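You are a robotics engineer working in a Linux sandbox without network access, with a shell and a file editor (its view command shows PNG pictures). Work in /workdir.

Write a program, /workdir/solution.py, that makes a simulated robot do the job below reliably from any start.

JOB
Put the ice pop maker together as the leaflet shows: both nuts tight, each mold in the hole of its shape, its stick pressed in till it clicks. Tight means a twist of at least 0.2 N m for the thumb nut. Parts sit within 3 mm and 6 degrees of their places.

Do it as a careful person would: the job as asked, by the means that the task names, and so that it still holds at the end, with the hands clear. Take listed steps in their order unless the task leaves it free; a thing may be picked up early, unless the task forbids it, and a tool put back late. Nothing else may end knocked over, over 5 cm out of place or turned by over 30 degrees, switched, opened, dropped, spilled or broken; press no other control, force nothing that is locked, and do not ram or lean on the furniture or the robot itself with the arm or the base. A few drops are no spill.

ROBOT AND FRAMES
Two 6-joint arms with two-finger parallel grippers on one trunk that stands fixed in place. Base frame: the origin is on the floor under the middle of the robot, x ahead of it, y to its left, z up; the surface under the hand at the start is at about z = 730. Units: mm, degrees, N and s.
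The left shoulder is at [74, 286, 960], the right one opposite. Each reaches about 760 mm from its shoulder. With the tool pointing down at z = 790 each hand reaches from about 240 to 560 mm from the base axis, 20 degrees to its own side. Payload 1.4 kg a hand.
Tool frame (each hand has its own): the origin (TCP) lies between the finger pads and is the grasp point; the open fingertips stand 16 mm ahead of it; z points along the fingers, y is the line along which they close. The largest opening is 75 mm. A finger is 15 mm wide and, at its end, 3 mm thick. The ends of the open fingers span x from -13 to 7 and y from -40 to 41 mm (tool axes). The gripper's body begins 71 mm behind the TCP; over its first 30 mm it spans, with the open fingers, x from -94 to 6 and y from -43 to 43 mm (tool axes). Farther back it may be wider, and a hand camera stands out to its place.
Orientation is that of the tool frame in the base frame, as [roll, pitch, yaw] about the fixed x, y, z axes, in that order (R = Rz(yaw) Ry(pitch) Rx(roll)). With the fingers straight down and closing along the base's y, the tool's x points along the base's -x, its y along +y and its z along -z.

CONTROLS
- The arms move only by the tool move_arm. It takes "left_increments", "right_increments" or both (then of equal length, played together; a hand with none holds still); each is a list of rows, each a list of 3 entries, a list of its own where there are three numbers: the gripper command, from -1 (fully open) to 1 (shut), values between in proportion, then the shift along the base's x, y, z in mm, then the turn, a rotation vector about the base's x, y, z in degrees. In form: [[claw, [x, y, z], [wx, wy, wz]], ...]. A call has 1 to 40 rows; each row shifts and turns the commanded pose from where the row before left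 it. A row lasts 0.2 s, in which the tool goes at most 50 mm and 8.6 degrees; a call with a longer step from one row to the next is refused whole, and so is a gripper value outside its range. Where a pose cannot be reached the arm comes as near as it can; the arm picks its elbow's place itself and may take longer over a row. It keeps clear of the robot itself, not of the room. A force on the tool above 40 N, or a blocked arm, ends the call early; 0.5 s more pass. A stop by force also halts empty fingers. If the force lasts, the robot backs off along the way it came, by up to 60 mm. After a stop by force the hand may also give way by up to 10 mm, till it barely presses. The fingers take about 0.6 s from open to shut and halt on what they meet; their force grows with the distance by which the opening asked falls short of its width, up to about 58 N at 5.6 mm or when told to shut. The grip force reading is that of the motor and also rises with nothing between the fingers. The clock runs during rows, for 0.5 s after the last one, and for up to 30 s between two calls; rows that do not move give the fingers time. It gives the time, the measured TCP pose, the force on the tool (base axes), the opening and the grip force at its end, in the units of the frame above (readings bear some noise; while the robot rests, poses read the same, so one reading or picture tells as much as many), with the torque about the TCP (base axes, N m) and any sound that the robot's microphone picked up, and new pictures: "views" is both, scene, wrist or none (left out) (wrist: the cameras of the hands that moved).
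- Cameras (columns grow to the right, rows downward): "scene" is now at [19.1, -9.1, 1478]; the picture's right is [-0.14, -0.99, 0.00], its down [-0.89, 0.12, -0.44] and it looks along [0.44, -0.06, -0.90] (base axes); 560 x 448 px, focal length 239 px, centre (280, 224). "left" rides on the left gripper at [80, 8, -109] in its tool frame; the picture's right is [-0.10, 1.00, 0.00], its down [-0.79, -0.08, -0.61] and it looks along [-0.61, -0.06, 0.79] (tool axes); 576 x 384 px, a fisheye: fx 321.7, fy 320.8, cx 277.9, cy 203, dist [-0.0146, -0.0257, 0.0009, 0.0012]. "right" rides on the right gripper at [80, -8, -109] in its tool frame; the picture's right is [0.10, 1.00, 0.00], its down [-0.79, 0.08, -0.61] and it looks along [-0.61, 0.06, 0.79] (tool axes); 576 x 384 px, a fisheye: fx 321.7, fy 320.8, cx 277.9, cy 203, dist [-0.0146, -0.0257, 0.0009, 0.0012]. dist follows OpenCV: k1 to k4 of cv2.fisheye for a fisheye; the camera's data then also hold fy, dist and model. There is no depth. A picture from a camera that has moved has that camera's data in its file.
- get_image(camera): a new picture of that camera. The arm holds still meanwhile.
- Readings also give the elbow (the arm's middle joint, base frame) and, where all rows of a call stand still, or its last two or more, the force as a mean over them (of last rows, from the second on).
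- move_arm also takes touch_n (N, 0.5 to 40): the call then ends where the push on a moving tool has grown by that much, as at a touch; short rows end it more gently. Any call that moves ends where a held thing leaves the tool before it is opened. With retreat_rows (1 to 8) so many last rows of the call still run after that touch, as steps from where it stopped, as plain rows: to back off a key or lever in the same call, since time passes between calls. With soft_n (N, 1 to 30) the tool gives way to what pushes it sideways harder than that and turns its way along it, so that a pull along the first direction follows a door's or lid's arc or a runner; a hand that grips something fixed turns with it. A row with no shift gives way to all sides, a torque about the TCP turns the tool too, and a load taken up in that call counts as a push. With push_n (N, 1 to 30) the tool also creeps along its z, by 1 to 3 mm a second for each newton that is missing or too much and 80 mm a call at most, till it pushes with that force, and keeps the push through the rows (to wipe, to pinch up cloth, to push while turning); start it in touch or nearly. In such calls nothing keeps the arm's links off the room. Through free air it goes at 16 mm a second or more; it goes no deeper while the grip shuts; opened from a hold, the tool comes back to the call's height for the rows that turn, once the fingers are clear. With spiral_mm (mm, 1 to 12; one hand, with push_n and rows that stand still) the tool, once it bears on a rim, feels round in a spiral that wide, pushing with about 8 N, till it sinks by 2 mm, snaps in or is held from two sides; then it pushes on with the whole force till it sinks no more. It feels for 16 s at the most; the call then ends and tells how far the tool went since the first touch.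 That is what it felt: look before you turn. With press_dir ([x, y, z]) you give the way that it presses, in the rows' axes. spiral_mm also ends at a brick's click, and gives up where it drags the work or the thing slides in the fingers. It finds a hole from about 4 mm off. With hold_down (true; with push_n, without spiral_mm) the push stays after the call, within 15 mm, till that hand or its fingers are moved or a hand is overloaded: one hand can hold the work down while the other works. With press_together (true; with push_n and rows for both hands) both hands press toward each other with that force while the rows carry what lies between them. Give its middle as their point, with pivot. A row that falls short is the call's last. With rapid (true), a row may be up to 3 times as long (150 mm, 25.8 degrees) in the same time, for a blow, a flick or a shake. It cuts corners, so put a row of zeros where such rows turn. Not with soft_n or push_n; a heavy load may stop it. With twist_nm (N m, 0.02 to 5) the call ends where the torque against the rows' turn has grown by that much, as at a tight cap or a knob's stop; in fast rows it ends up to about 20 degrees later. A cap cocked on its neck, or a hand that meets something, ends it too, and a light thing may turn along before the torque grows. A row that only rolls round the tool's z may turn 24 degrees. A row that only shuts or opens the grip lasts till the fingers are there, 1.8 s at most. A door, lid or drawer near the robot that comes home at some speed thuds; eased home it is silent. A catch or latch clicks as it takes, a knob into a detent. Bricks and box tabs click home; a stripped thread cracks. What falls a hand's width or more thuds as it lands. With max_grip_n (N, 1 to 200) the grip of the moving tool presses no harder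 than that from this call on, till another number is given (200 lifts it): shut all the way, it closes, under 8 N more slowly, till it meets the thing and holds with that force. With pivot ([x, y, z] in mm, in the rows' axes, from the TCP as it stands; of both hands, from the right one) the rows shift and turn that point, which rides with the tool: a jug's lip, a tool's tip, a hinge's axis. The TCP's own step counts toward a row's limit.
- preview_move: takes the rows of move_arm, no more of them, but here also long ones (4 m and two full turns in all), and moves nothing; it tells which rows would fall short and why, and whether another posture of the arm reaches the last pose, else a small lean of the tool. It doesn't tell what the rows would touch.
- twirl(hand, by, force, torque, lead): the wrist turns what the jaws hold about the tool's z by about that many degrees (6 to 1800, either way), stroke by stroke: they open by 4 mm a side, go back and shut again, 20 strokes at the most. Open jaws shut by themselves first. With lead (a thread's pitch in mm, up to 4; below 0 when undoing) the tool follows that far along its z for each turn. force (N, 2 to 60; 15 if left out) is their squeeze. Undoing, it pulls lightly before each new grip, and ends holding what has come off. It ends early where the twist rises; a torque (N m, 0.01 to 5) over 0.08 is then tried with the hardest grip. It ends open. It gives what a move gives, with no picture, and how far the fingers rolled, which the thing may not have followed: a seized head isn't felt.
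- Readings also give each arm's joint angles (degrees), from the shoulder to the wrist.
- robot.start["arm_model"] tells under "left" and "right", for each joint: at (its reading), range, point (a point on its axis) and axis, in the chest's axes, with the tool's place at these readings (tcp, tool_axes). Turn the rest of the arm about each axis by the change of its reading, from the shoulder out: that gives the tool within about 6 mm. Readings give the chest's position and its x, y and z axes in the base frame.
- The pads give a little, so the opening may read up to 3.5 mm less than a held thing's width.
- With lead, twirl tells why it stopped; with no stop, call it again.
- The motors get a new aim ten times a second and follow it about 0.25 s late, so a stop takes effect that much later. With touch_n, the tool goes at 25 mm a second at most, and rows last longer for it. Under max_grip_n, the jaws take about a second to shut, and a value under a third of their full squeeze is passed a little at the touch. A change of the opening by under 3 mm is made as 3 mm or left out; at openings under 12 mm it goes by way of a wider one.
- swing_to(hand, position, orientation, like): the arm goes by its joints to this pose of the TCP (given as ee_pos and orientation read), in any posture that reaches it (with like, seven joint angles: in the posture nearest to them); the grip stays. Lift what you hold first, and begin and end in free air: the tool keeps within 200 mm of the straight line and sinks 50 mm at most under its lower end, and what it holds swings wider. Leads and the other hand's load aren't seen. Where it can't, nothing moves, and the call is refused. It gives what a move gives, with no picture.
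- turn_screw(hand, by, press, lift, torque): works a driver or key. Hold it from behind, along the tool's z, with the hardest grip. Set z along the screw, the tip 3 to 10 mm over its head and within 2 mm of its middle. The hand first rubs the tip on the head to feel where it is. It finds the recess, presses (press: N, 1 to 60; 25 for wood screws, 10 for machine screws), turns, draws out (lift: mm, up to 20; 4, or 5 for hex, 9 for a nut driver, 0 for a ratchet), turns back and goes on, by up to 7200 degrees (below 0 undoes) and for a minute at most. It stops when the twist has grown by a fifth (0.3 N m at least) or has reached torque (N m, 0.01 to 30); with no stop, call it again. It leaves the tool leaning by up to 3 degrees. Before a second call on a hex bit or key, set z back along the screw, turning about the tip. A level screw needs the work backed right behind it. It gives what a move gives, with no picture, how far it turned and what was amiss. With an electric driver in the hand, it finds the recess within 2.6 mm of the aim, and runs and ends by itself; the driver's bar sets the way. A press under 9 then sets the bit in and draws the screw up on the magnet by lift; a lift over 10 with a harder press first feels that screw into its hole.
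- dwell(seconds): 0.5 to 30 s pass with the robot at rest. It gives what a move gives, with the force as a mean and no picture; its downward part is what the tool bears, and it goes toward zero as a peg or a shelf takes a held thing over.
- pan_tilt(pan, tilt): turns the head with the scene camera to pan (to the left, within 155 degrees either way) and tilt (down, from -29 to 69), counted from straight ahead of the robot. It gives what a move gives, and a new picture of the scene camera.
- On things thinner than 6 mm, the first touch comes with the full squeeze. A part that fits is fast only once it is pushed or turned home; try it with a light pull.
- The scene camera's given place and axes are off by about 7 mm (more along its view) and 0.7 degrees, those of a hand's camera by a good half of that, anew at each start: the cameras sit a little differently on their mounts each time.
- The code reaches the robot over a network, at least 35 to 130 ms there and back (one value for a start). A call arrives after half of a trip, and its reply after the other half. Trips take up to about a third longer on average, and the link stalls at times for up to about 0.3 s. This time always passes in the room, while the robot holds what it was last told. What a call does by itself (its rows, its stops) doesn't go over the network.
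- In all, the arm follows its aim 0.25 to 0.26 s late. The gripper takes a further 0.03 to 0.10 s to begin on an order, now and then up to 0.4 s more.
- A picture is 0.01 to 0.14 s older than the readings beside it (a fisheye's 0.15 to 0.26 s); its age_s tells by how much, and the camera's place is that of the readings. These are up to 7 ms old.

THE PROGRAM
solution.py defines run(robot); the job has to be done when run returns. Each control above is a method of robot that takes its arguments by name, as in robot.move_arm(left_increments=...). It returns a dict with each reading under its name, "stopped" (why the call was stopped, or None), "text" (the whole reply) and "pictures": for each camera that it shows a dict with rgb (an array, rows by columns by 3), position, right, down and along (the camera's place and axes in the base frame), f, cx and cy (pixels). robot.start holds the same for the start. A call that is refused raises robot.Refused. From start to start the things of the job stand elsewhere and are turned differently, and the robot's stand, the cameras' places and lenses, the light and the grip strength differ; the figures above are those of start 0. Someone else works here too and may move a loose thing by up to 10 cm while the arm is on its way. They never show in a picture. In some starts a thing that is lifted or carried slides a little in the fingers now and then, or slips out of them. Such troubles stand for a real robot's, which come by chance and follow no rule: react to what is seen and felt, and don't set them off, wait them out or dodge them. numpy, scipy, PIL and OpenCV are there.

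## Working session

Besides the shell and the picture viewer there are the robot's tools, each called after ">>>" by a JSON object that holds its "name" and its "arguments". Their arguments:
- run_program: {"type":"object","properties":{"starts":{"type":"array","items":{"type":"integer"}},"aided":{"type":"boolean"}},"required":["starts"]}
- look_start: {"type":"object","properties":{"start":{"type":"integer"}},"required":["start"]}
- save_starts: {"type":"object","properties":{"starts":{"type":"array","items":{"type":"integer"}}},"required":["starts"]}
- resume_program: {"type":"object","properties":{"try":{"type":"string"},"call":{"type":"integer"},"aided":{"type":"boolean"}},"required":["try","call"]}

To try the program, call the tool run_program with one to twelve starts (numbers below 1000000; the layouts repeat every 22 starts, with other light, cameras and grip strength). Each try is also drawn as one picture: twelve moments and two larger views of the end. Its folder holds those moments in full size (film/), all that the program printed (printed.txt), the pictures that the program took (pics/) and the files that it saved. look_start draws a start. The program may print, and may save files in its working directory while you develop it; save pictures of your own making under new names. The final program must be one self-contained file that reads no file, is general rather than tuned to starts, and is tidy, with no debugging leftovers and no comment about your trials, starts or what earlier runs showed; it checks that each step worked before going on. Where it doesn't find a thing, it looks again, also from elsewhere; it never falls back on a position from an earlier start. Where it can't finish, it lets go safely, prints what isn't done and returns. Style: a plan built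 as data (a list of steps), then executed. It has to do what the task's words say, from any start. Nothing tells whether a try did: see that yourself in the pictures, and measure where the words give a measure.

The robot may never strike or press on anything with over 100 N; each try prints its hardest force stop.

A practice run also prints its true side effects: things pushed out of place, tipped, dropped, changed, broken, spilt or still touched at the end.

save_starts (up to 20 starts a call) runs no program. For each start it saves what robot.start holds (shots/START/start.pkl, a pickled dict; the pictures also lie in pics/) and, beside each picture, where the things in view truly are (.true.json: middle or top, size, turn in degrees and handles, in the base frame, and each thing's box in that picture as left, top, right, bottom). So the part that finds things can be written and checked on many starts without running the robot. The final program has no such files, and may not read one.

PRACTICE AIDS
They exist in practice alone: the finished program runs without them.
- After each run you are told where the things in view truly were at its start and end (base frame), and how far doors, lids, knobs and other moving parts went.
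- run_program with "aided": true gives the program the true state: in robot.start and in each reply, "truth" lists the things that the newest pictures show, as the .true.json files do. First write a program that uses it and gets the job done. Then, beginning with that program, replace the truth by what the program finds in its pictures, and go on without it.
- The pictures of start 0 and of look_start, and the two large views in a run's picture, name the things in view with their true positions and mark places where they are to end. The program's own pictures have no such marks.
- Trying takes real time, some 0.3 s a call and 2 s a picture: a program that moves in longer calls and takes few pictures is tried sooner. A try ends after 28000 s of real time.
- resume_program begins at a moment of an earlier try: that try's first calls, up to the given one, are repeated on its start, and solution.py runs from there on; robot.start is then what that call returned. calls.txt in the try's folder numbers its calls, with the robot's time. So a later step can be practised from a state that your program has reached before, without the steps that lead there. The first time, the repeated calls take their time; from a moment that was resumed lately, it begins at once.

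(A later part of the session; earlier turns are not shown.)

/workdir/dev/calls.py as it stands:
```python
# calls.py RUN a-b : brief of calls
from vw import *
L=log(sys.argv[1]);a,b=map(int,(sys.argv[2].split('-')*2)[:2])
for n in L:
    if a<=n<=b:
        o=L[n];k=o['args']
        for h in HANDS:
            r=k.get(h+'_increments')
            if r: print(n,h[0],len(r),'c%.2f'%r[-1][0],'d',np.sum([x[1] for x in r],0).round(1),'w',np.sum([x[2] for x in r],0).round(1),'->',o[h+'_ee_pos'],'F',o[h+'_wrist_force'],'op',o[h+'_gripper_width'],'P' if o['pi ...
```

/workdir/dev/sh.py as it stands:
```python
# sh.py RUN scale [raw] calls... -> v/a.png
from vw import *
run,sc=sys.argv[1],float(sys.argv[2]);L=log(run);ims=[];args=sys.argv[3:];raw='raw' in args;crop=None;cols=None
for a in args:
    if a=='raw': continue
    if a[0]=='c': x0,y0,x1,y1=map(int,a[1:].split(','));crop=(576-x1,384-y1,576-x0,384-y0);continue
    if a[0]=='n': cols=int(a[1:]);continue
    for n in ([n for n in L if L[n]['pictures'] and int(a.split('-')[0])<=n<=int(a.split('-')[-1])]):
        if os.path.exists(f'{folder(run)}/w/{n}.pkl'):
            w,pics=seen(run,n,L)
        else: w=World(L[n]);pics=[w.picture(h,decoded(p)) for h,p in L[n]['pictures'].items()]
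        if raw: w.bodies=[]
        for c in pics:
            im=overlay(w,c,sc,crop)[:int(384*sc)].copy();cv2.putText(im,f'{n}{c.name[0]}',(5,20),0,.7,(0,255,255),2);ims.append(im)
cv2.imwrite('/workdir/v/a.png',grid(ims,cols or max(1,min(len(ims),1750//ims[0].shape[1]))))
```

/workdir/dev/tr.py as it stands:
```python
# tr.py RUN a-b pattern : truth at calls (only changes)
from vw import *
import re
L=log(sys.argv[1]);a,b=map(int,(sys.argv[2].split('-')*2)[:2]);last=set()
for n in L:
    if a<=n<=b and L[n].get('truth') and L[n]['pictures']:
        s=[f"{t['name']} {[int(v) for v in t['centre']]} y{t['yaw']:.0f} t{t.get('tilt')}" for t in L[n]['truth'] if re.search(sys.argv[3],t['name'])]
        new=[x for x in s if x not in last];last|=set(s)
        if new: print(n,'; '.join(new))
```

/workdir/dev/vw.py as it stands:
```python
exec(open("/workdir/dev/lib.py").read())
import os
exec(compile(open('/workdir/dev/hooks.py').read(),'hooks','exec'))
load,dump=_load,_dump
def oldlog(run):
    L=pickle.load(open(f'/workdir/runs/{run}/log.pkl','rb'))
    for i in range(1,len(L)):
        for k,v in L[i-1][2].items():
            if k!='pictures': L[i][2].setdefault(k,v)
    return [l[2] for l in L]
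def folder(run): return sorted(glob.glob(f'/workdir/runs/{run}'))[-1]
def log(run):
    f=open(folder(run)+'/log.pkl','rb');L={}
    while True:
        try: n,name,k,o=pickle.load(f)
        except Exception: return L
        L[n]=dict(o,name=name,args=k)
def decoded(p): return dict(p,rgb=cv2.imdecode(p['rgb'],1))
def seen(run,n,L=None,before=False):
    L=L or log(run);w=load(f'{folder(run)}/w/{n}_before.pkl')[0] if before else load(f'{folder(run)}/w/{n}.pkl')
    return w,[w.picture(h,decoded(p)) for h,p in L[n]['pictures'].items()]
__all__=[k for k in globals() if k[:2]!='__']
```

```bash
cd /workdir; cat src/l_handling.py src/n_job.py src/o_run.py
```

```text
# ------------------------------------------------------------------ taking, carrying and letting go

GRIP_FORCE = {"base": 50, "stand": 50, "plate": 200, "nut": 40, "mold": 25, "stick": 50}
NUDGED = np.array([1.5, 1.5, 0.3, 0.5, 0.5, 2.5])


class Handler(Surveyor):
    """Takes things and moves them."""

    whim = 0.0

    def confirm(self, body, hand):
        """Looks at a thing that is about to be taken, and makes sure that it is where it was."""
        world, before = self.world, body.T
        world.loosen([body], NUDGED)
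        pictures = self.look(hand)
        if body.support < (0.65 if body.kind == "nut" else 0.5) and not body.arm and not body.home:
            world.refit(pictures, body)
            body.doubted |= body.evidence > 20 and body.support < 0.4
        self.expect_no_surprise()
        if body.kind == "nut" and not body.arm and world.turn_up(pictures, body):
            raise Failure("the nut lies the other way up")
        if norm(gap(before, body.T)[0]) > 10 or angle(before[:3, 2], body.T[:3, 2]) > 8:
            raise Failure(f"the {body.kind} has moved")

    def widest(self, body, hand, local, least):
        """The widest opening from the least up with which the fingers have room on their way in."""
        openings = np.minimum(least + np.array([14, 9, 4, 0]), FULL_OPEN)
        space = Space(self.world, hand, [body])
        room = np.min([space.room(np.tile(backed(body.T @ local, distance), (4, 1, 1)), openings)
                       for distance in (0, 15, 32, STAND_OFF)], 0)
        return openings[np.minimum(room, (openings - least) / 2 + 4.5).argmax()]

    def reach(self, body, hand, local, opening):
        """Brings the open fingers round a thing, to a pose in its frame."""
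        self.openings[hand] = opening
        self.travel(hand, backed(body.T @ local, STAND_OFF), alone=not body.arm)
        self.confirm(body, hand)
        self.slide(hand, backed(body.T @ local, 32))
        self.settle(hand, backed(body.T @ local, 26), 1.5, 1.0, 1)
        self.slide(hand, body.T @ local, pace=5)
        self.settle(hand, body.T @ local, 1.5, 1.2, 4)
        if norm(gap(self.arms[hand].T, body.T @ local)[0]) > 5:
            self.world.loosen([body], 2 * NUDGED)
            raise Failure(f"the {hand} hand does not get to the {body.kind}")

    def pinch(self, body, hold):
        """Brings the fingers round a thing and shuts them on it."""
        local, least = hold.askew or (hold.T, hold.width + AJAR)
        self.reach(body, hold.hand, local, self.widest(body, hold.hand, local, least))
        self.open_to(hold.hand, 0, max_grip_n=GRIP_FORCE[family(body.kind)])
        opening = self.arms[hold.hand].opening
        if not max(hold.width - 5, 0.8) < opening < hold.width + 3.5:
            self.world.loosen([body], 2 * NUDGED)
            body.doubted = opening < 0.8 and not body.arm
            raise Failure(f"the {body.kind} is not between the fingers")

    def note_held(self, body, hold):
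        """Takes in that the fingers have shut on a thing, which centres it and turns it flat to them."""
        world, arm = self.world, self.arms[hold.hand]
        T, axes, pad = arm.T @ invert(hold.T), arm.T[:3, :3], apply(arm.T, PAD)
        if hold.askew:
            world.put(body, T, np.array([2.5, 1, 2.5, 3, 6, 3]), arm, axes, pad)
        else:
            world.pass_to(body, arm)
            world.loosen([body], np.array([0.4, 3, 0.4, 3, 1.5, 3]), axes, pad)
            world.tie(body, T, arm, np.array([4, 0.3, 4, 0.8, 6, 0.8]), axes, pad)

    def check_hold(self, body):
        """Makes sure by a picture how a thing lies in the fingers."""
        self.look(body.arm.hand)
        self.expect_no_surprise()

    def take(self, body, hold):
        self.pinch(body, hold)
        self.note_held(body, hold)
        start, body.home = self.arms[hold.hand].T, None
        first = unit(hold.exit[0]) * min(norm(hold.exit[0]), 7)
        for by in along([first, *hold.exit], 30):
            self.slide(hold.hand, shifted(start, by), pace=7, rest=0)
        self.check_hold(body)

    def let_go(self, hand):
        """Opens the fingers and draws them back."""
        arm = self.arms[hand]
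        self.world.jolt(arm)
        if arm.load:
            self.world.pass_to(arm.load, None)
        self.open_to(hand, arm.opening + AJAR + 2)
        self.slide(hand, backed(arm.T, 50), pace=8)

    def hand_over(self, body, leg):
        giver = body.arm.hand
        self.travel(giver, leg.T @ invert(body.grip))
        self.check_hold(body)
        self.pinch(body, leg.next)
        self.note_held(body, leg.next)
        self.let_go(giver)
        self.world.jolt(body.arm)
        self.park(giver)
        self.check_hold(body)

    def put_down(self, body, T):
        """Sets a held thing down on a flat place."""
        hand = body.arm.hand
        self.travel(hand, shifted(T, 30 * Z) @ invert(body.grip))
        self.look(hand)
        self.line_up(body, shifted(T, 6 * Z), 3)
        self.lower(hand, body.T[2, 3] - T[2, 3] + 3)
        self.let_go(hand)
        rest = shifted(T, (body.T[:3, 3] - T[:3, 3]) * (1, 1, 0))
        self.world.put(body, rest, np.array([3, 3, 1, 1, 1, 4] if T[2, 2] > 0.99 else [4, 4, 3, 6, 6, 6]))
        self.look(hand)

    def lay_aside(self, body):
        """Frees the hand that holds a thing, by putting the thing wherever it can rest."""
        planner = Planner(self.world, body)
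        T = planner.resting_place(planner.held())
        if T is None:
            raise Failure(f"there is no place to put the {body.kind} down")
        self.put_down(body, T)

    def nudge(self, body, hold):
        """Pushes a thing along with the fingertips, after which it has to be found anew."""
        arm, (by,) = self.arms[hold.hand], hold.exit
        self.reach(body, hold.hand, hold.T, hold.width)
        start = arm.T
        for step in along([by], 20):
            self.slide(hold.hand, shifted(start, step), pace=4)
        body.T, body.doubted = shifted(body.T, (arm.T - start)[:3, 3] * (1, 1, 0) - 5 * unit(by)), True
        self.world.loosen([body], 4 * NUDGED)
        self.slide(hold.hand, shifted(arm.T, -5 * unit(by)))
        self.slide(hold.hand, backed(arm.T, 50), pace=8)
        raise Failure(f"the {body.kind} had to be pushed into the open")

    def fetch(self, bodies, seat):
        """Gets one of some parts into a hand that can seat it; gives the part and its pose in the seat."""
        for load in [arm.load for arm in self.arms.values() if arm.load and arm.load not in bodies]:
            self.lay_aside(load)
        bodies = [body for body in bodies if body.arm] or bodies
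        for _ in range(7):
            legs = [(body, Planner(self.world, body, self.whim).leg(seat)) for body in bodies]
            body, leg = min(legs, key=lambda each: each[1].cost if each[1] else np.inf)
            if not leg:
                break
            bodies = [body]
            if leg.to == "nudge":
                self.nudge(body, leg.hold)
            if not body.arm:
                self.take(body, leg.hold)
                shift, rotation = gap(leg.hold.T, invert(body.grip))
                if norm(shift) > 6 or norm(rotation) > 10:
                    continue
            if leg.to == "seat":
                return body, leg.T
            if leg.to == "over":
                self.hand_over(body, leg)
            else:
                self.put_down(body, leg.T)
        raise Failure(f"no way is found to bring the {bodies[0].kind} to its place")

    def withdraw(self, hand):
        """Gets a hand out of a tight spot, back along its fingers or upward."""
        arm, space = self.arms[hand], Space(self.world, hand)
        load = arm.load and (arm.load.shape, arm.load.grip)
        if not load and self.openings[hand] == 0:
            self.relax(hand)
            self.open_to(hand, arm.opening + AJAR + 5)
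        if space.room([arm.T], load=load)[0] > 12:
            return
        ways = [np.array(between(arm.T, shifted(arm.T, length * way), 10, 9))
                for length in (50, 90) for way in ((Z,) if load else (-arm.T[:3, 2], Z))]
        ways = [way for way in ways if arm.solve(way)[1].min() > 1]
        if ways:
            rooms = [space.room(way, load=load) for way in ways]
            self.slide(hand, ways[np.argmax([min(room[-1], 15) + 3 * room.min() for room in rooms])][-1], pace=7)

    def off_by(self, body, T, level):
        """How far a thing lies sideways from where it would be at pose T, from its underside up to a level."""
        low, high = body.shape.solids[0].low, body.shape.solids[0].high
        corners = block((low[0], high[0]), (low[1], high[1]), (0, level)) * (0.85, 0.5, 1)
        return norm((apply(body.T, corners) - apply(T, corners))[:, :2]).max()

    def line_up(self, body, T, within, level=0.0, tries=6):
        """Brings a held thing to T, until it lies no more than so far to the side or meets something below."""
        hand = body.arm.hand
        while tries > 0:
            above = max(body.T[2, 3] - T[2, 3] - 12, 0)
            self.slide(hand, shifted(T, above * Z) @ invert(body.grip), pace=6)
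            tries -= 0.25 if above else 1
            if self.strain(hand) > 9 or self.off_by(body, T, level) < within and abs(body.T[2, 3] - T[2, 3]) < 2:
                break

    def sink(self, body, T, ease):
        """Lowers a held thing to T by short steps, unless it meets something and the strain grows beyond ease."""
        hand = body.arm.hand
        for _ in range(5):
            above = body.T[2, 3] - T[2, 3]
            if above > 1.5 and self.strain(hand) < ease:
                self.slide(hand, shifted(T, max(above - 7, 0) * Z) @ invert(body.grip), pace=2.5)

    def lower(self, hand, depth):
        """Aims the tool so much lower, less by what it presses on something already."""
        depth -= max(self.strain(hand) - 4, 0)
        self.steer(hand, [shifted(self.aims[hand], -depth * Z)], 3, 9)
# ------------------------------------------------------------------ the job

# Steps of one stage may be taken in any order; a stage begins when the one before it is done.
Step = collections.namedtuple("Step", "stage action kind where", defaults=["", ""])
PLAN = [
    Step(0, "survey"),
    Step(1, "draw_near", "base"),
    Step(2, "stand_up", "sticks"),
    *[Step(3, "place", "stand", where) for where in ("left", "right")],
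    Step(4, "place", "plate", "top"),
    *[Step(5, "screw", "nut", where) for where in ("right", "left")],
    *[Step(6, "place", form + " mold", where) for where in ("far", "near") for form in FORMS],
    *[Step(7, "plug", form + " stick", where) for where in ("far", "near") for form in FORMS],
    Step(8, "inspect"),
]
ATTEMPTS, WITHIN_REACH = 7, 440.0


class Job(Fitter):
    """The actions of the plan, and its execution."""

    done = ()

    def pull_for(self, base):
        """The shift that brings the base's sockets to where a hand reaches down on them, and the one that needs it."""
        space = Space(self.world, "left", [base], alone=True)
        space.floor -= 50
        farthest_pull = min(self.world.table[0, 0] + 70 - base.T[0, 3], 0)
        shifts = block(np.arange(0, farthest_pull - 1, -10), (0, -15, 15, 30, 45), (0,))
        sockets = apply(base.T, block((STUD_X, -STUD_X), (0,), (0,))) + shifts[:, None]
        beyond = np.min([norm((sockets - foot)[..., :2]) for foot in ARM_FOOT.values()], 0) - WITHIN_REACH
        beyond = np.maximum(beyond, sockets[..., 0] - WITHIN_REACH).clip(0)
        rooms = np.array([space.piece_room(base.shape, shifted(base.T, along([by], 20))).min() for by in shifts])
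        costs = 4 * beyond.max(1) + norm(shifts * (0.5, 1, 0)) + 8 * (min(rooms[0], 20) - rooms).clip(0)
        best = costs.argmin() if costs[0] - costs.min() > 35 else 0
        return shifts[best], sockets[0, beyond[0].argmax()]

    def drag(self, base, socket, by):
        """Slides the base along the table by one of its sockets."""
        every, holds = grasps_of(base.kind), []
        poses = base.T @ every.poses
        stages = [poses, backed(poses, STAND_OFF), shifted(poses, by / 2), backed(shifted(poses, by), 50),
                  shifted(poses, by)]
        for hand in HANDS:
            costs = hardship(Space(self.world, hand, [base], alone=True), stages, every.widths + AJAR)
            costs += every.costs + poses[:, 2, 2] + norm(poses[:, :3, 3] - socket) / 100
            costs += self.whim * CHANCE.random(len(costs))
            holds += [Hold(hand, every.poses[i], every.widths[i], costs[i]) for i in best_of(costs, poses, 1)]
        if not holds:
            raise Failure("no hand reaches the base")
        hold = min(holds, key=lambda hold: hold.cost)
        hand, arm = hold.hand, self.arms[hold.hand]
        self.pinch(base, hold)
        start = arm.T
        for pace in (6, 3):
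            self.slide(hand, shifted(start, by), pace)
        base.T = twist(np.concatenate(gap(start, arm.T)) * LEVEL, start[:3, 3]) @ base.T
        self.world.loosen([base], np.array([2, 2, 0.1, 0.05, 0.05, 3]), about=arm.T[:3, 3])
        self.relax(hand)
        self.let_go(hand)
        self.look(hand)
        self.expect_no_surprise()

    def draw_near(self, kind, _):
        base = self.world.one(kind)
        for _ in range(3):
            by, socket = self.pull_for(base)
            if not by.any():
                break
            self.drag(base, socket, by)

    def stand_up(self, *_):
        """Stands those sticks in the rack that would be hard to get at once the assembly is in the way."""
        world = self.world
        for stick in [stick for stick in world.all("stick") if stick.arm or stick.T[2, 2] < 0.9]:
            if not stick.arm:
                gone = [body for body in world.bodies if body.kind in COUNTS]
                assembly = world.add("assembly", world.one("base").T, np.zeros(6))
                later = Planner(world, stick, without=gone).least_cost()
                world.remove(assembly)
                if later < 6 + 2 * self.whim or later < Planner(world, stick).least_cost() + 1.5:
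                    continue
            for seat in rack_seats(world)[:3]:
                if Planner(world, stick, self.whim).leg(seat):
                    self.set_in(stick, seat, self.fetch([stick], seat)[1])
                    break

    def occupant(self, kind, where):
        """The part that is in a place, if there is one."""
        bodies = self.world.all(kind)
        if all(body.home != where for body in bodies):
            with contextlib.suppress(Failure):
                seat = seat_of(self.world, kind, where)
                for body in [body for body in bodies if not body.home and not body.arm and sits(body, seat)][:1]:
                    body.home = where
        return next((body for body in bodies if body.home == where), None)

    def spares(self, kind):
        bodies = [body for body in self.world.all(kind) if not body.home]
        if not bodies:
            raise Failure(f"no {kind} is found")
        return bodies

    def place(self, kind, where):
        if kind.split()[0] in FORMS and not any(arm.load for arm in self.arms.values()):
            self.straighten()
        seat, body = seat_of(self.world, kind, where), self.occupant(kind, where)
        if not body:
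            body, T = self.fetch(self.spares(kind), seat)
            self.set_in(body, seat, T)
            body.home = where
        return body, seat

    def screw(self, kind, where):
        seat, nut = seat_of(self.world, kind, where), self.occupant(kind, where)
        if nut:
            hand = max(HANDS, key=lambda hand: len(sweep(self.world, hand, seat.parent)))
        else:
            nut, _ = self.fetch(self.spares(kind), seat)
            hand = nut.arm.hand
            self.start_nut(nut, seat)
            nut.home = where
        self.screw_down(nut, seat, hand)

    def plug(self, kind, where):
        stick, seat = self.place(kind, where)
        if not stick.clicked:
            self.press_home(stick, seat)

    def inspect(self, *_):
        """Looks the assembly over from both sides, and makes sure that every part is still in its place."""
        world = self.world
        world.shake()
        points = apply(world.one("plate").T, block(np.linspace(-120, 120, 7), (-43, 43), (25,)))
        for hand in HANDS:
            self.scan(hand, points, 2, flattest=70)
        self.expect_no_surprise()
        self.straighten()
        for body in world.built():
            if body.kind.split()[0] in FORMS and not sits(body, seat_of(world, body.kind, body.home), 1.5):
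                body.home = None
                raise Failure(f"a {body.kind} has come out of its place")
        for hand in HANDS:
            self.park(hand)

    def recover(self, keep):
        """Gets the hands clear, puts down what they hold unless it is to be kept, and looks round."""
        for _ in range(4):
            try:
                for hand in HANDS:
                    self.withdraw(hand)
                for body in [arm.load for arm in self.arms.values() if arm.load]:
                    if body.doubted or not keep:
                        self.lay_aside(body)
                self.review()
                return
            except Failure as failure:
                print("While recovering:", failure)

    def attempt(self, step, count):
        """Tries a step; tells whether it worked."""
        self.whim = 0.5 * count
        try:
            getattr(self, step.action)(step.kind, step.where)
            return True
        except Failure as failure:
            print(f"{describe(step)}, attempt {count + 1}: {failure}")
            self.recover(keep=count % 3 < 2 and count + 1 < ATTEMPTS)
            return False

    def execute(self, plan):
        """Takes the steps stage by stage, a failed one again after the others; gives those that are not done."""
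        counts, step = collections.Counter(), None
        while True:
            self.done = [each for each in self.done if not each.where or self.occupant(each.kind, each.where)]
            left = [each for each in plan if each not in self.done]
            ready = [each for each in left if each.stage == left[0].stage and counts[each] < ATTEMPTS]
            if not ready:
                return left
            if step not in ready or not any(arm.load for arm in self.arms.values()):
                step = min(ready, key=lambda each: counts[each] // 2)
            if self.attempt(step, counts[step]):
                self.done.append(step)
            counts[step] += 1

    def finish(self):
        self.recover(keep=False)
        for hand in HANDS:
            with contextlib.suppress(Failure):
                self.park(hand)


def describe(step):
    return " ".join(word for word in (step.action.replace("_", " "), step.where, step.kind) if word)
def run(robot):
    job = Job(robot)
    left = job.execute(PLAN)
    if left:
        job.finish()
        print("Not done:", "; ".join(describe(step) for step in left))
    else:
        print("The ice pop maker is assembled.")
```

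```bash
cd /workdir; cat src/j_planner.py src/k_seats.py
```

```text
# ------------------------------------------------------------------ planning a part's way

# A hand's hold on a part: the tool's pose in the part's frame, the width between the fingers, its cost, the
# shifts by which the part leaves its place, and the tool's pose and opening before the fingers shut, if askew.
Hold = collections.namedtuple("Hold", "hand T width cost exit askew", defaults=[None, None])
# Where a part goes with a hold: to its "seat", onto a "shelf" to be taken anew, "over" to the other hand,
# or along the table by a "nudge".
Leg = collections.namedtuple("Leg", "cost hold to T next", defaults=[None])
# A part's seat: the thing that has it, the part's poses there, the heights over them at which the part has to
# get past a rim (each with its play), the tool's greatest angle from the upright, the hands that may do it,
# and the force that it takes.
Seat = collections.namedtuple("Seat", "parent poses gates lean hands force", defaults=[HANDS, 0])
REGRASP, DEAR, PUSHING = 3.0, 12.0, 6.0
ASKEW = np.array([2, 4, 2, 22, 8, 22, 8.0])
RESTS = {"stick": (104, 116), "mold": (0, 83, 180), "stand": (0, 90), "nut": (0, 90, 180), "plate": (0,)}


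def along(shifts, step):
    """Shifts at most a step apart along a way from zero through the given shifts."""
    corners = np.vstack([np.zeros(3), shifts])
    return np.vstack([np.linspace(a, b, 1 + max(1, math.ceil(norm(b - a) / step)))[1:]
                      for a, b in zip(corners, corners[1:])])


def cheapest(*legs):
    return min(filter(None, legs), key=lambda leg: leg.cost, default=None)


class Planner:
    """Finds the holds by which a part gets from where it is to a seat; whim varies the choice."""

    def __init__(self, world, body, whim=0.0, without=()):
        every = grasps_of(body.kind)
        self.every = Grasps(every.poses, every.widths, every.costs + whim * CHANCE.random(len(every.costs)))
        self.world, self.body, self.whim, self.sharing = world, body, whim, {}
        self.spaces = {hand: Space(world, hand, [body, *without], alone=True) for hand in HANDS}

    def free(self, poses):
        return self.spaces["left"].piece_room(self.body.shape, poses)

    def exits(self):
        """Ways by which the part gets clear of what is around it, with their costs; straight up comes first."""
        T = self.body.T
        heights = np.arange(5, 125, 5.0)
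        room = self.free(shifted(T, heights[:, None] * Z))
        socketed = T[2, 2] > 0.97 and room[0] < BRUSHING
        if socketed or room.min() > BRUSHING:
            clear = np.flatnonzero((np.minimum.accumulate(room[::-1])[::-1] >= min(room.max(), 12) - 2) & (heights > 20))
            yield 0.0, [heights[clear[0] if len(clear) else -1] * Z]
        if not socketed:
            yield from self.detours()

    def detours(self):
        """The shortest free ways, on a lattice of shifts, by which the part gets out to various sides and up."""
        across, lifts = np.arange(-140, 141, 7.0), np.array([2, 5, 8, 11, 14, 18, 24, 31, 38, 45, 52, 59.0])
        shifts = block(across, across, lifts)
        room, start = self.free(shifted(self.body.T, shifts)), norm(shifts).argmin()
        pairs = cKDTree(block(*map(range, map(len, (across, across, lifts))))).query_pairs(1.8, output_type="ndarray")
        pairs = pairs[room[pairs].min(1) > min(BRUSHING, room[start] - 0.3)]
        lengths = norm(shifts[pairs[:, 0]] - shifts[pairs[:, 1]]) * (1 + 2.5 * ramp(room[pairs].min(1), 5, -1))
        graph = coo_matrix((lengths / 120, pairs.T), (len(shifts),) * 2)
        costs, before = dijkstra(graph, False, start, return_predecessors=True)
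        costs[(shifts[:, 2] < lifts[-1]) | (room < 6)] = np.inf
        while costs.min() < 8:
            way = [costs.argmin()]
            while way[-1] != start:
                way.append(before[way[-1]])
            yield costs.min(), list(shifts[way[::-1]])
            costs[norm(shifts - shifts[way[0]]) < 20 + 0.3 * norm(shifts[way[0], :2])] = np.inf

    def takings(self, hand, grasps, openings, exits):
        """The cost of taking the part with each of some grasps, and the way out that goes with it."""
        space, poses = self.spaces[hand], self.body.T @ grasps.poses
        reaching = hardship(space, [backed(poses, distance) for distance in (0, 15, 32, STAND_OFF)], openings)
        i, costs = np.flatnonzero(np.isfinite(reaching)), np.full((len(exits), len(poses)), np.inf)
        for k, (cost, way) in enumerate(exits if len(i) else ()):
            leaving = hardship(space, [shifted(poses[i], by) for by in along(way, 22)], grasps.widths[i])
            costs[k, i] = cost + np.maximum(reaching[i], leaving) + grasps.costs[i] + 0.4 * (1 + poses[i, 2, 2])
        return costs.min(0), [exits[k][1] for k in costs.argmin(0)]

    def askew(self, index, changes):
        """Grasps that are shifted and turned about the pads, and opened wider, by shares of ASKEW."""
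        every, changes = self.every[index], changes * ASKEW
        R = Rotation.from_rotvec(changes[:, 3:6], degrees=True).as_matrix()
        poses = every.poses @ pose(R, PAD + changes[:, :3] - R @ PAD)
        openings = np.minimum(every.widths + 13 + changes[:, 6], FULL_OPEN)
        return Grasps(poses, every.widths, every.costs + 1 + norm(changes[:, 3:6:2]) / 15), openings

    def squeezes(self, hand, exits):
        """Holds for a cramped place: the fingers come in askew, and turn the part as they shut."""
        space, body = self.spaces[hand], self.body
        itself = [(body.shape, np.eye(4))]
        index = np.repeat(np.flatnonzero(space.arm.solve(body.T @ self.every.poses)[1] > -12), 12)
        changes = CHANCE.uniform(-1, 1, (len(index), 7))
        for kept, scale in ((120, 0.5), (60, 0.4), (40, 0.3), (30, 0.25), (20, 0.2), (20, 0.12), (12, 0.08), (12, 0)):
            if not len(index):
                return []
            grasps, openings = self.askew(index, changes)
            room = np.minimum(space.arm.solve(body.T @ grasps.poses)[1] - 3, 5)
            for distance in (0, 18, STAND_OFF):
                i = np.flatnonzero(room > -12)
                if len(i):
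                    poses = backed(grasps.poses[i], distance)
                    room[i] = np.min([room[i], hand_room(poses, openings[i], itself) - 1,
                                      space.room(body.T @ poses, openings[i])], 0)
            best = np.argsort(grasps.costs / 2 - room)
            best = best[np.sort(np.unique(index[best], return_index=True)[1])][:kept]
            best = np.repeat(best[room[best] > (-12 if scale else BRUSHING)], 16 if scale else 1)
            steps = CHANCE.normal(size=(len(best), 7)) * scale * (np.arange(len(best)) % 16 > 0)[:, None]
            index, changes = index[best], np.clip(changes[best] + steps, -1, 1)
        if not len(index):
            return []
        grasps, openings = self.askew(index, changes)
        costs, ways = self.takings(hand, grasps, openings, exits)
        square = self.every[index]
        return [Hold(hand, square.poses[i], square.widths[i], costs[i], ways[i], (grasps.poses[i], openings[i]))
                for i in best_of(costs, grasps.poses, 6)]

    def seatings(self, hand, grasps, seat):
        """The cost of seating the part with each of some grasps, and the best of the seat's poses for each."""
        poses = (seat.parent.T @ seat.poses)[:, None] @ grasps.poses
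        lean = np.arccos((-poses[..., 2, 2]).clip(-1, 1)) / RAD
        costs, which = np.full(lean.shape, np.inf), np.nonzero((lean < seat.lean) & (hand in seat.hands))
        if len(which[0]):
            poses = poses[which]
            stages = [poses, backed(poses, 20), backed(poses, 45)]
            stages += [shifted(poses, by) for by in along([(seat.gates[0][0] + 15) * Z], 30)]
            openings = grasps.widths[which[1]] + AJAR
            costs[which] = hardship(self.spaces[hand], stages, openings) + (lean[which] / 45) ** 2
            costs[which] += yielding(hand, poses, -seat.force * Z) if seat.force else 0
        return costs.min(0) + grasps.costs, seat.poses[costs.argmin(0)]

    def holds(self, hand, costs, count, exits=None):
        every = self.every
        return [Hold(hand, every.poses[i], every.widths[i], costs[i], exits and exits[i])
                for i in best_of(costs, every.poses, count)]

    def first_holds(self, exits, seat=None):
        """The best holds for taking the part, and the best of those that suit the seat as well."""
        holds, every = [], self.every
        if not exits:
            return holds
        for hand in HANDS:
            costs, ways = self.takings(hand, every, every.widths + AJAR, exits)
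            holds += self.holds(hand, costs, 10, ways)
            i = np.flatnonzero(np.isfinite(costs))
            if seat and len(i):
                both = costs[i] + self.seatings(hand, every[i], seat)[0]
                holds += [Hold(hand, every.poses[k], every.widths[k], costs[k], ways[k])
                          for k in i[best_of(both, every.poses[i], 1)]]
        if min([hold.cost for hold in holds] + [9]) > exits[0][0] + 2.5:
            holds += [hold for hand in HANDS for hold in self.squeezes(hand, exits)]
        return holds

    def crowding(self, hold):
        """The cost of each grasp while another hand has this hold."""
        key = hold.T.tobytes()
        if key not in self.sharing:
            room = sharing(self.body.kind, hold.T, hold.width)
            self.sharing[key] = np.where(room > 3, 3 * ramp(room, 16, 3) ** 2, np.inf)
        return self.sharing[key]

    def meeting(self, giver, taker):
        """A pose of the part in the air at which two hands can both hold it."""
        R = Rotation.random(5000, CHANCE).as_matrix()
        poses = pose(R, CHANCE.uniform((310, -130, 880), (470, 130, 1060), (len(R), 3)) - R @ self.body.shape.centre)
        slack = np.min([self.world.arms[hold.hand].solve(backed(poses @ hold.T, distance))[1]
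                        for hold in (giver, taker) for distance in (0, STAND_OFF)], 0)
        order = np.argsort(poses[:, 2, 3] / 100 + 3 * ramp(slack, 30, 8) + 99 * (slack < 8))[:60]
        poses = poses[order[slack[order] > 8]]
        for hold, distance in itertools.product((giver, taker), (0, STAND_OFF)):
            if len(poses):
                load = (self.body.shape, invert(hold.T)) if distance == 0 else None
                poses = poses[self.spaces[hold.hand].room(backed(poses @ hold.T, distance), hold.width + 20, load) > 20]
        for T in poses[:12]:
            arms = [self.world.arms[hold.hand] for hold in (giver, taker)]
            space = Space(self.world, taker.hand, self.world.bodies, alone=True)
            space.add_arm(arms[0], T @ giver.T, giver.width + AJAR)
            ends = np.array([backed(T @ taker.T, distance) for distance in (0, STAND_OFF)])
            balls = [arm.balls(arm.solve(T @ hold.T)[0]) for arm, hold in zip(arms, (giver, taker))]
            if space.room(ends, taker.width + AJAR).min() > 2 and cdist(*balls).min() > 2 * ARM_BALL + 25:
                return T
        return None

    @functools.lru_cache(maxsize=4)
    def shelves(self, leans):
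        """Poses at which the part can rest free on the table, a board or the rack; without leans, as it is held."""
        world, shape = self.world, self.body.shape
        rack, board, plate = (world.one(kind) for kind in ("rack", "board", "plate"))
        areas = [(rack.T, (-150, 150), (200, 500), 0), (board.T, (-120, -115), (120, 115), BOARD_TOP),
                 (rack.T, (-120, -110), (120, 110), BOARD_TOP)]
        if shape.radius < 20:
            areas += [(rack.T, (-95, -5), (95, 110), RACK_TOP)]
            areas += [(plate.T, (x - 15, -4), (x + 15, 4), PLATE_TOP) for x in (-70, 70) if plate]
        spots = np.vstack([apply(T, CHANCE.uniform((*low, z), (*high, z), (300, 3))) for T, low, high, z in areas])
        spots = spots[cdist(spots, apply(rack.T, RACK_HOLES)).min(1) > 16]
        R = self.body.T[:3, :3]
        if leans:
            R = rot(Y, CHANCE.choice(leans, len(spots))) @ rot(Z, 90 * CHANCE.integers(4, size=len(spots)))
        R = rot(Z, CHANCE.uniform(0, 360, len(spots))) @ R
        poses = pose(R, spots - (R @ shape.centre) * (1, 1, 0) - (R[:, 2] @ shape.corners.T).min(1)[:, None] * Z)
        poses = poses[self.free(shifted(poses, 15 * Z)) > 13.5]
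        return poses[(self.free(shifted(poses, 30 * Z)) > 25) & (self.free(shifted(poses, 90 * Z)) > 25)]

    def shelf(self, *holds, leans=(0,)):
        """A pose at which the part can be put down with one hold and taken up with the next."""
        poses, costs = self.shelves(leans), 0
        for hold in holds:
            if len(poses):
                tools = poses @ hold.T
                stages = [tools, backed(tools, 25), backed(tools, STAND_OFF), shifted(tools, 40 * Z)]
                own = hardship(self.spaces[hold.hand], stages, np.full(len(poses), hold.width + 20))
                poses, costs = poses[np.isfinite(own)], (costs + own)[np.isfinite(own)]
        return poses[costs.argmin()] if len(poses) else None

    def resting_place(self, hold):
        """A pose at which the part can be put down with a hold: upright if it may be, else as it may lie."""
        rests = RESTS[family(self.body.kind)]
        places = (self.shelf(hold, leans=leans) for leans in (rests[:1], rests, ()))
        return next((T for T in places if T is not None), None)

    def chains(self, firsts, seat):
        """Orders of holds that may lead to the seat: cost, holds, and how each passes to the next."""
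        every, stands = self.every, family(self.body.kind) in ("mold", "nut")
        floor = Shape("wood", [slab(900, 900, -50, 0)], step=900)
        seating = {hand: self.seatings(hand, every, seat)[0] for hand in HANDS}
        lasts = [hold for hand in HANDS for hold in self.holds(hand, seating[hand], 8)]
        for first in firsts:
            taker = OTHER[first.hand]
            for last in self.holds(taker, seating[taker] + self.crowding(first), 4):
                yield first.cost + REGRASP + last.cost, (first, last), "over"
            upright = stands and hand_room(first.T[None], first.width + AJAR, [(floor, np.eye(4))])[0] > 1.5
            for last in lasts:
                if upright:
                    yield first.cost + REGRASP - 0.5 + last.cost, (first, last), "shelf"
                if last.hand == first.hand:
                    for middle in self.holds(taker, every.costs + self.crowding(first) + self.crowding(last), 2):
                        yield first.cost + 2 * REGRASP + middle.cost + last.cost, (first, middle, last), "over"

    def held(self):
        arm = self.body.arm
        return Hold(arm.hand, invert(self.body.grip), arm.opening, 0.0, None)

    def leg(self, seat):
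        """The next leg of the part's way to the seat, from where it lies or with the hold that it is in."""
        if self.body.arm:
            return self.best_leg([self.held()], seat)
        exits = self.exits()
        tried = list(itertools.islice(exits, 1))
        leg = self.best_leg(self.first_holds(tried, seat), seat)
        if not leg or leg.hold.cost > 7:
            firsts = self.first_holds(tried + list(itertools.islice(exits, 10)), seat)
            leg = cheapest(leg, self.best_leg(firsts, seat)) or self.aside(firsts)
        if not leg or leg.hold.cost > 9:
            leg = cheapest(leg, self.nudge())
        return leg

    def least_cost(self):
        """What it costs to take the part at all."""
        exits, costs = self.exits(), [np.inf]
        for count in (1, 10):
            if min(costs) > 6:
                costs += [hold.cost for hold in self.first_holds(list(itertools.islice(exits, count)))]
        return min(costs)

    def aside(self, firsts):
        """A leg that only takes the part out of a cramped place, to where it lies more in the open."""
        for hold in sorted(firsts, key=lambda hold: hold.cost)[:3]:
            T = self.resting_place(hold)
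            if T is not None:
                return Leg(hold.cost + DEAR, hold, "shelf", T)
        return None

    def prospect(self, by):
        """What it would cost to take the part straight up, if it lay shifted by so much."""
        other = copy.copy(self)
        other.body = copy.copy(self.body)
        other.body.T = shifted(self.body.T, by)
        costs = [other.takings(hand, self.every, self.every.widths + AJAR, [(0, [45 * Z])])[0].min() for hand in HANDS]
        return min(*costs, DEAR) + 6 * ramp(self.free(shifted(other.body.T, along([90 * Z], 15))).min(), 3, -3)

    def pushes(self, by, count=4000):
        """For each hand that can, the best pose from which its fingertips push the part along by so much."""
        body, way = self.body, unit(by)
        points, normals, _ = body.shape.skin(400)
        points, middle = apply(body.T, points), apply(body.T, points.mean(0))
        aside = abs((points - middle) @ np.cross(Z, way))
        rear = np.flatnonzero((normals @ body.T[:3, :3].T @ way < -0.6) & (points[:, 2] < middle[2] + 4) & (aside < 15))
        if len(rear):
            i, R = CHANCE.choice(rear, count), Rotation.random(count, CHANCE).as_matrix()
            R = np.where(R[:, 2:, 2:] > 0, R * (-1, 1, -1), R)
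            poses = pose(R, points[i] - CHANCE.uniform(7, 13, (count, 1)) * way - R @ FINGERTIP)
            for hand, space in self.spaces.items():
                k = np.flatnonzero(np.minimum(space.arm.solve(poses)[1], space.arm.solve(shifted(poses, by))[1]) > 4)
                for stage in (poses, backed(poses, 15), backed(poses, 35)):
                    k = k[hand_room(stage[k], PUSHING, [(body.shape, body.T)]) > 2.5] if len(k) else k
                if len(k):
                    stages = [poses[k], *(shifted(poses[k], step) for step in along([by + 5 * way], 20))]
                    stages += [backed(end, distance) for end in (stages[0], stages[-1]) for distance in (20, STAND_OFF)]
                    costs = hardship(space, stages, np.full(len(k), PUSHING)) + aside[i[k]] / 5
                    if np.isfinite(costs.min()):
                        yield Hold(hand, invert(body.T) @ poses[k[costs.argmin()]], PUSHING, costs.min(), [by + 5 * way])

    def nudge(self):
        """A leg that pushes a part, which no hand can take, along the table to a better place."""
        goals, edge = [], self.world.table[0, 0] + 10 + self.body.shape.radius
        for way, length in itertools.product(rot(Z, range(0, 360, 15)) @ X, (25, 50, 80)):
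            steps = along([length * way], 8)
            safe = way[0] > -0.01 or self.body.centre[0] + length * way[0] > edge
            if safe and self.free(shifted(self.body.T, steps + 2 * Z)).min() > BRUSHING:
                goals.append((self.prospect(length * way) + length / 60 + self.whim * CHANCE.random(), length * way))
        legs = (Leg(DEAR - 2 + cost + hold.cost, hold, "nudge", None)
                for cost, by in sorted(goals, key=lambda goal: goal[0]) for hold in self.pushes(by))
        return cheapest(*itertools.islice(legs, 6))

    def best_leg(self, firsts, seat):
        cost, leg = np.inf, None
        for hand in seat.hands:
            own = [hold for hold in firsts if hold.hand == hand]
            if own:
                grasps = Grasps(np.array([hold.T for hold in own]), *zip(*(hold[2:4] for hold in own)))
                costs, poses = self.seatings(hand, grasps, seat)
                if costs.min() < cost:
                    cost = costs.min()
                    leg = Leg(cost, own[costs.argmin()], "seat", poses[costs.argmin()])
        if not firsts or cost < min(hold.cost for hold in firsts) + REGRASP:
            return leg
        for total, holds, how in sorted(self.chains(firsts, seat), key=lambda chain: chain[0])[:40]:
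            if total > cost:
                break
            stations = [(self.meeting if how == "over" else self.shelf)(*pair) for pair in zip(holds, holds[1:])]
            if all(T is not None for T in stations):
                return Leg(total, holds[0], how, stations[0], holds[1])
        return leg
# ------------------------------------------------------------------ where the parts belong

NUT_STARTS, NUT_ENDS, NUT_PINCH = STUD_TOP - 6.5, STAND_TOP + PLATE_TOP, 90.0
WAIST = 42.0  # A flat mold grips the blade of a stick that has less than so far still to go.
TOWARD = {"left": Y, "right": -Y, "far": X, "near": -X}


def turned(at, turns):
    return pose(rot(Z, turns), at)


def farthest(body, points, where):
    """Of some points in a thing's frame, the one that lies most to a side of the table."""
    return max(points, key=lambda point: apply(body.T, point) @ TOWARD[where])


def built_in(world, kind, where):
    for body in world.all(kind):
        if body.home == where:
            return body
    raise Failure(f"the {where} {kind} is not in its place")


def sweep(world, hand, stand):
    """The tool's poses, 4 degrees apart, through which a hand can turn a nut clockwise on a stand."""
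    poses = stand.T @ turned((0, 0, NUT_PINCH), -np.arange(0, 720, 4)) @ pose(DOWN, -DOWN @ PAD)
    space = Space(world, hand, alone=True)
    free = (space.arm.solve(poses)[1] > 6) & (space.arm.solve(shifted(poses, 30 * Z))[1] > 2)
    free &= space.room(poses, 40.0) > 3
    runs = [list(run) for is_free, run in itertools.groupby(range(len(poses)), free.__getitem__) if is_free]
    return poses[max(runs, key=len, default=[])]


def seat_of(world, kind, where):
    form, base = kind.split()[0], world.one("base")
    if kind == "stand":
        at = farthest(base, [(end * STUD_X, 0, SOCKET_FLOOR) for end in (1, -1)], where)
        return Seat(base, turned(at, (0, 180)), [(SOCKET_TOP - SOCKET_FLOOR, 0.7)], 50)
    if kind == "plate":
        return Seat(base, turned((0, 0, SOCKET_FLOOR + STAND_TOP), (0, 180)), [(STUD_TOP - STAND_TOP, 0.7)], 50)
    if kind == "nut":
        stand = built_in(world, "stand", where)
        spans = {hand: len(sweep(world, hand, stand)) for hand in HANDS}
        hands = [hand for hand in HANDS if spans[hand] >= np.clip(max(spans.values()), 15, 35)]
        return Seat(stand, turned(NUT_STARTS * Z, range(0, 360, 30)), [(STUD_TOP - NUT_STARTS, 0.7)], 6, hands)
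    plate = built_in(world, "plate", "top")
    if family(kind) == "mold":
        at = farthest(plate, [at for hole, at in HOLES if hole == form], where) + (PLATE_TOP - COLLAR) * Z
        turns = range(0, 360, {"round": 30, "square": 90, "flat": 180}[form])
        return Seat(plate, turned(at, turns), [(COLLAR, 1.5), (14, 1.0)], 62)
    mold = built_in(world, form + " mold", where)
    lengthwise = azimuth(mold.T[:3, :3].T @ plate.T[:3, 0])
    turn_by = lengthwise if form == "round" else 90 * round(lengthwise / 90)
    poses = turned((MOLD_TOP - CAP) * Z, (turn_by, turn_by + 180))
    if form == "flat":
        return Seat(mold, poses, [(CAP, 1.5)], 80, force=26)
    return Seat(mold, poses, [(CAP, 1.5), (CAP - PLUG + 1, 0.9)], 80)


def rack_seats(world):
    """The holes of the rack in which no stick stands, the nearest first."""
    rack = world.one("rack")
    caps = np.array([apply(stick.T, PLUG * Z) for stick in world.all("stick")])
    return [Seat(rack, turned(at - PLUG * Z, range(0, 360, 30)), [(PLUG, 1.0)], 95)
            for at in RACK_HOLES if norm(caps - apply(rack.T, at)).min() > 25]


def misfit(body, seat):
    """How far a part's middle lies beside and over its place in a seat, and how much it leans there."""
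    T = invert(seat.parent.T) @ body.T
    off = apply(T, body.shape.centre) - apply(seat.poses[0], body.shape.centre)
    return norm(off[:2]), off[2], angle(T[:3, 2], Z)


def sits(body, seat, margin=1.0):
    beside, over, lean = misfit(body, seat)
    lowest = NUT_ENDS - NUT_STARTS if body.kind == "nut" else 0
    highest = WAIST if seat.force else 2 if family(body.kind) == "stick" else 0
    return beside < 6 * margin and lowest - 3 * margin < over < highest + 2.5 * margin and lean < 6 * margin
```

```bash
cd /workdir/dev; python3 calls.py 029_start16 896-932 | cut -c1-220; python3 tr.py 029_start16 896-932 'square pop|rack|board|tray|base' | cut -c1-200 | head -40
```

```text
896 r 8 c0.41 d [  2.8 -14.2  52.9] w [-0.1 -0.7  0.1] -> [400.3, -245.7, 917.6] F [-0.3, -0.3, -1.4] op 22.1   
897 r 1 c0.41 d [0. 0. 0.] w [0. 0. 0.] -> [400.3, -245.6, 917.5] F [-0.6, 0.8, -0.8] op 22.1 P  
898 r 29 c0.84 d [ 157.  -287.1 -117. ] w [  84.3   -4.9 -137.8] -> [558.6, -530.6, 807.5] F [-1.7, 2.3, 1.7] op 6.3   
899 r 1 c0.84 d [0. 0. 0.] w [0. 0. 0.] -> [558.6, -530.6, 807.6] F [-0.9, 1.3, -0.1] op 6.3 P  
900 r 17 c0.84 d [-374.8   31.3  257.2] w [-35.8  43.    4.1] -> [186.8, -499.9, 1061.5] F [-1.6, 0.9, -0.9] op 6.3   
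902 r 13 c0.84 d [ 318.4  -45.6 -136.3] w [ 9.9 -9.4  1.6] -> [502.0, -547.0, 925.8] F [-6.9, 3.5, -3.2] op 6.3   
903 r 1 c0.84 d [0. 0. 0.] w [0. 0. 0.] -> [502.1, -547.5, 926.3] F [-3.1, 1.7, -0.8] op 6.3 P  
904 r 19 c0.84 d [ 50.2 -12.9  16. ] w [-42.9 -20.6 110.7] -> [551.4, -560.2, 937.3] F [-0.9, 1.0, -0.3] op 6.3   
905 r 1 c0.84 d [0. 0. 0.] w [0. 0. 0.] -> [551.4, -560.2, 937.5] F [0.9, -0.2, -0.5] op 6.3 P  
906 r 8 c0.84 d [ 41.1 141.1 -39.8] w [-13.1  18.2  29.2] -> [594.0, -419.0, 903.5] F [1.5, -0.1, 0.8] op 6.3   
907 r 1 c0.84 d [0. 0. 0.] w [0. 0. 0.] -> [594.0, -418.7, 903.2] F [-0.2, -0.3, 0.3] op 6.3 P  
908 r 27 c0.43 d [-89.2 -98.9 -95.3] w [ 100.    12.7 -122.6] -> [504.2, -515.1, 803.9] F [1.7, -1.7, 0.2] op 21.1   
909 r 1 c0.43 d [0. 0. 0.] w [0. 0. 0.] -> [504.2, -515.1, 803.9] F [0.7, -0.3, -1.2] op 21.1 P  
910 r 4 c0.43 d [ 20.6  11.9 -10.6] w [1.8 0.3 1.1] -> [523.1, -504.9, 798.0] F [-1.5, 1.4, 0.0] op 21.1   
911 r 2 c0.43 d [ 3.5  4.9 -6.7] w [0.2 0.9 0.3] -> [526.7, -500.1, 791.8] F [-1.2, 0.6, 0.6] op 21.1   
912 r 7 c0.43 d [ 19.   13.2 -12.7] w [-0.4  0.1 -0.2] -> [546.1, -487.3, 779.3] F [-1.5, 1.1, 0.0] op 21.1   
913 r 2 c1.00 d [0. 0. 0.] w [0. 0. 0.] -> [547.4, -486.8, 780.1] F [0.5, -1.1, -0.7] op 8.9   
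914 r 1 c1.00 d [ 0.4 -0.2  4.5] w [-0.1 -0.1  0. ] -> [548.1, -486.2, 780.8] F [0.5, -2.2, -0.3] op 8.9   
915 r 1 c1.00 d [-1.8 -3.2  2.3] w [-0.1 -0.3 -0.1] -> [546.1, -487.4, 781.1] F [0.8, 0.4, -0.9] op 8.9   
916 r 1 c1.00 d [ 0.6 -1.6  5.3] w [-0.2 -0.7 -0. ] -> [546.3, -488.8, 785.4] F [0.8, -1.4, -1.4] op 8.9   
917 r 1 c1.00 d [ 0.6 -0.1  4.1] w [ 0.3 -0.1  0.1] -> [546.4, -489.6, 789.1] F [1.0, -0.4, -1.9] op 8.9   
918 r 1 c1.00 d [0.8 2.9 2.9] w [ 0.2 -0.4  0.4] -> [547.2, -488.8, 790.1] F [-0.7, -1.0, -0.2] op 8.9   
919 r 2 c1.00 d [-1.9 -7.3  1. ] w [0.4 0.2 0.2] -> [546.2, -491.8, 791.2] F [-0.4, 3.1, -1.8] op 8.9   
920 r 2 c1.00 d [-1.3 -9.2 -0.2] w [ 0.6  0.1 -0.3] -> [545.6, -496.1, 790.6] F [-1.1, 4.2, -0.8] op 8.9   
921 r 2 c1.00 d [  0.4 -11.3   0.3] w [-0.6 -0.2 -0.7] -> [545.3, -501.6, 790.5] F [-3.8, 7.4, 0.2] op 8.9   
922 r 2 c1.00 d [  1.  -11.9   5.2] w [-1.   0.3 -0.9] -> [545.8, -514.1, 791.5] F [-4.4, 6.5, -0.9] op 8.9   
923 r 2 c1.00 d [ 0.7 -6.6 12.3] w [ 0.2 -0.4  0.2] -> [542.3, -530.8, 793.3] F [-2.2, 3.7, -3.3] op 8.9   
924 r 3 c1.00 d [ 4.2 13.  14.9] w [ 2.1 -0.6  1.7] -> [545.7, -527.1, 796.2] F [3.2, -2.9, -7.7] op 8.9   
925 r 3 c1.00 d [-1.2  7.5 13.5] w [ 2.4 -0.   0.6] -> [545.1, -521.8, 803.0] F [-3.9, 5.2, -4.6] op 8.9   
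926 r 3 c1.00 d [-1.  -2.3 14. ] w [ 1.3 -0.7 -0.1] -> [545.6, -521.8, 813.7] F [0.7, 0.3, -5.7] op 8.9   
927 r 2 c1.00 d [-1.3 -1.5  8.8] w [ 0.6 -0.  -0.3] -> [546.7, -523.7, 822.4] F [-2.9, 3.4, -5.6] op 8.9   
928 r 2 c1.00 d [-1.5  0.5  7.3] w [-0.2 -0.   0.3] -> [546.0, -524.0, 830.2] F [3.3, -2.9, -8.2] op 8.9   
929 r 1 c1.00 d [0. 0. 0.] w [0. 0. 0.] -> [545.9, -523.8, 829.6] F [0.4, -1.1, -6.9] op 8.9 P  
930 r 33 c1.00 d [-153.2  618.2  -62.7] w [-59.3  15.6  51.4] -> [435.0, 75.9, 912.3] F [-2.0, -3.3, 23.2] op 2.0  thud, thud, thud, thud 
931 r 10 c1.00 d [ 41.7 -23.5 102.9] w [ -5.3 -14.8   3.4] -> [440.5, 76.9, 920.6] F [1.0, 1.5, 1.2] op 2.0   
932 r 2 c0.57 d [0. 0. 0.] w [0. 0. 0.] -> [440.5, 70.3, 923.2] F [-0.3, -1.7, 1.1] op 15.2   
897 freezer base [434, -160, 747] y-86 t0; square pop stick [477, -157, 834] y-86 t0
899 square pop stick [572, -483, 760] y-29 t105
929 square pop stick [573, -516, 810] y-39 t109
```

```bash
cd /workdir/dev; python3 sh.py 029_start16 0.6 n3 897-932
```

```text
(no output)
```

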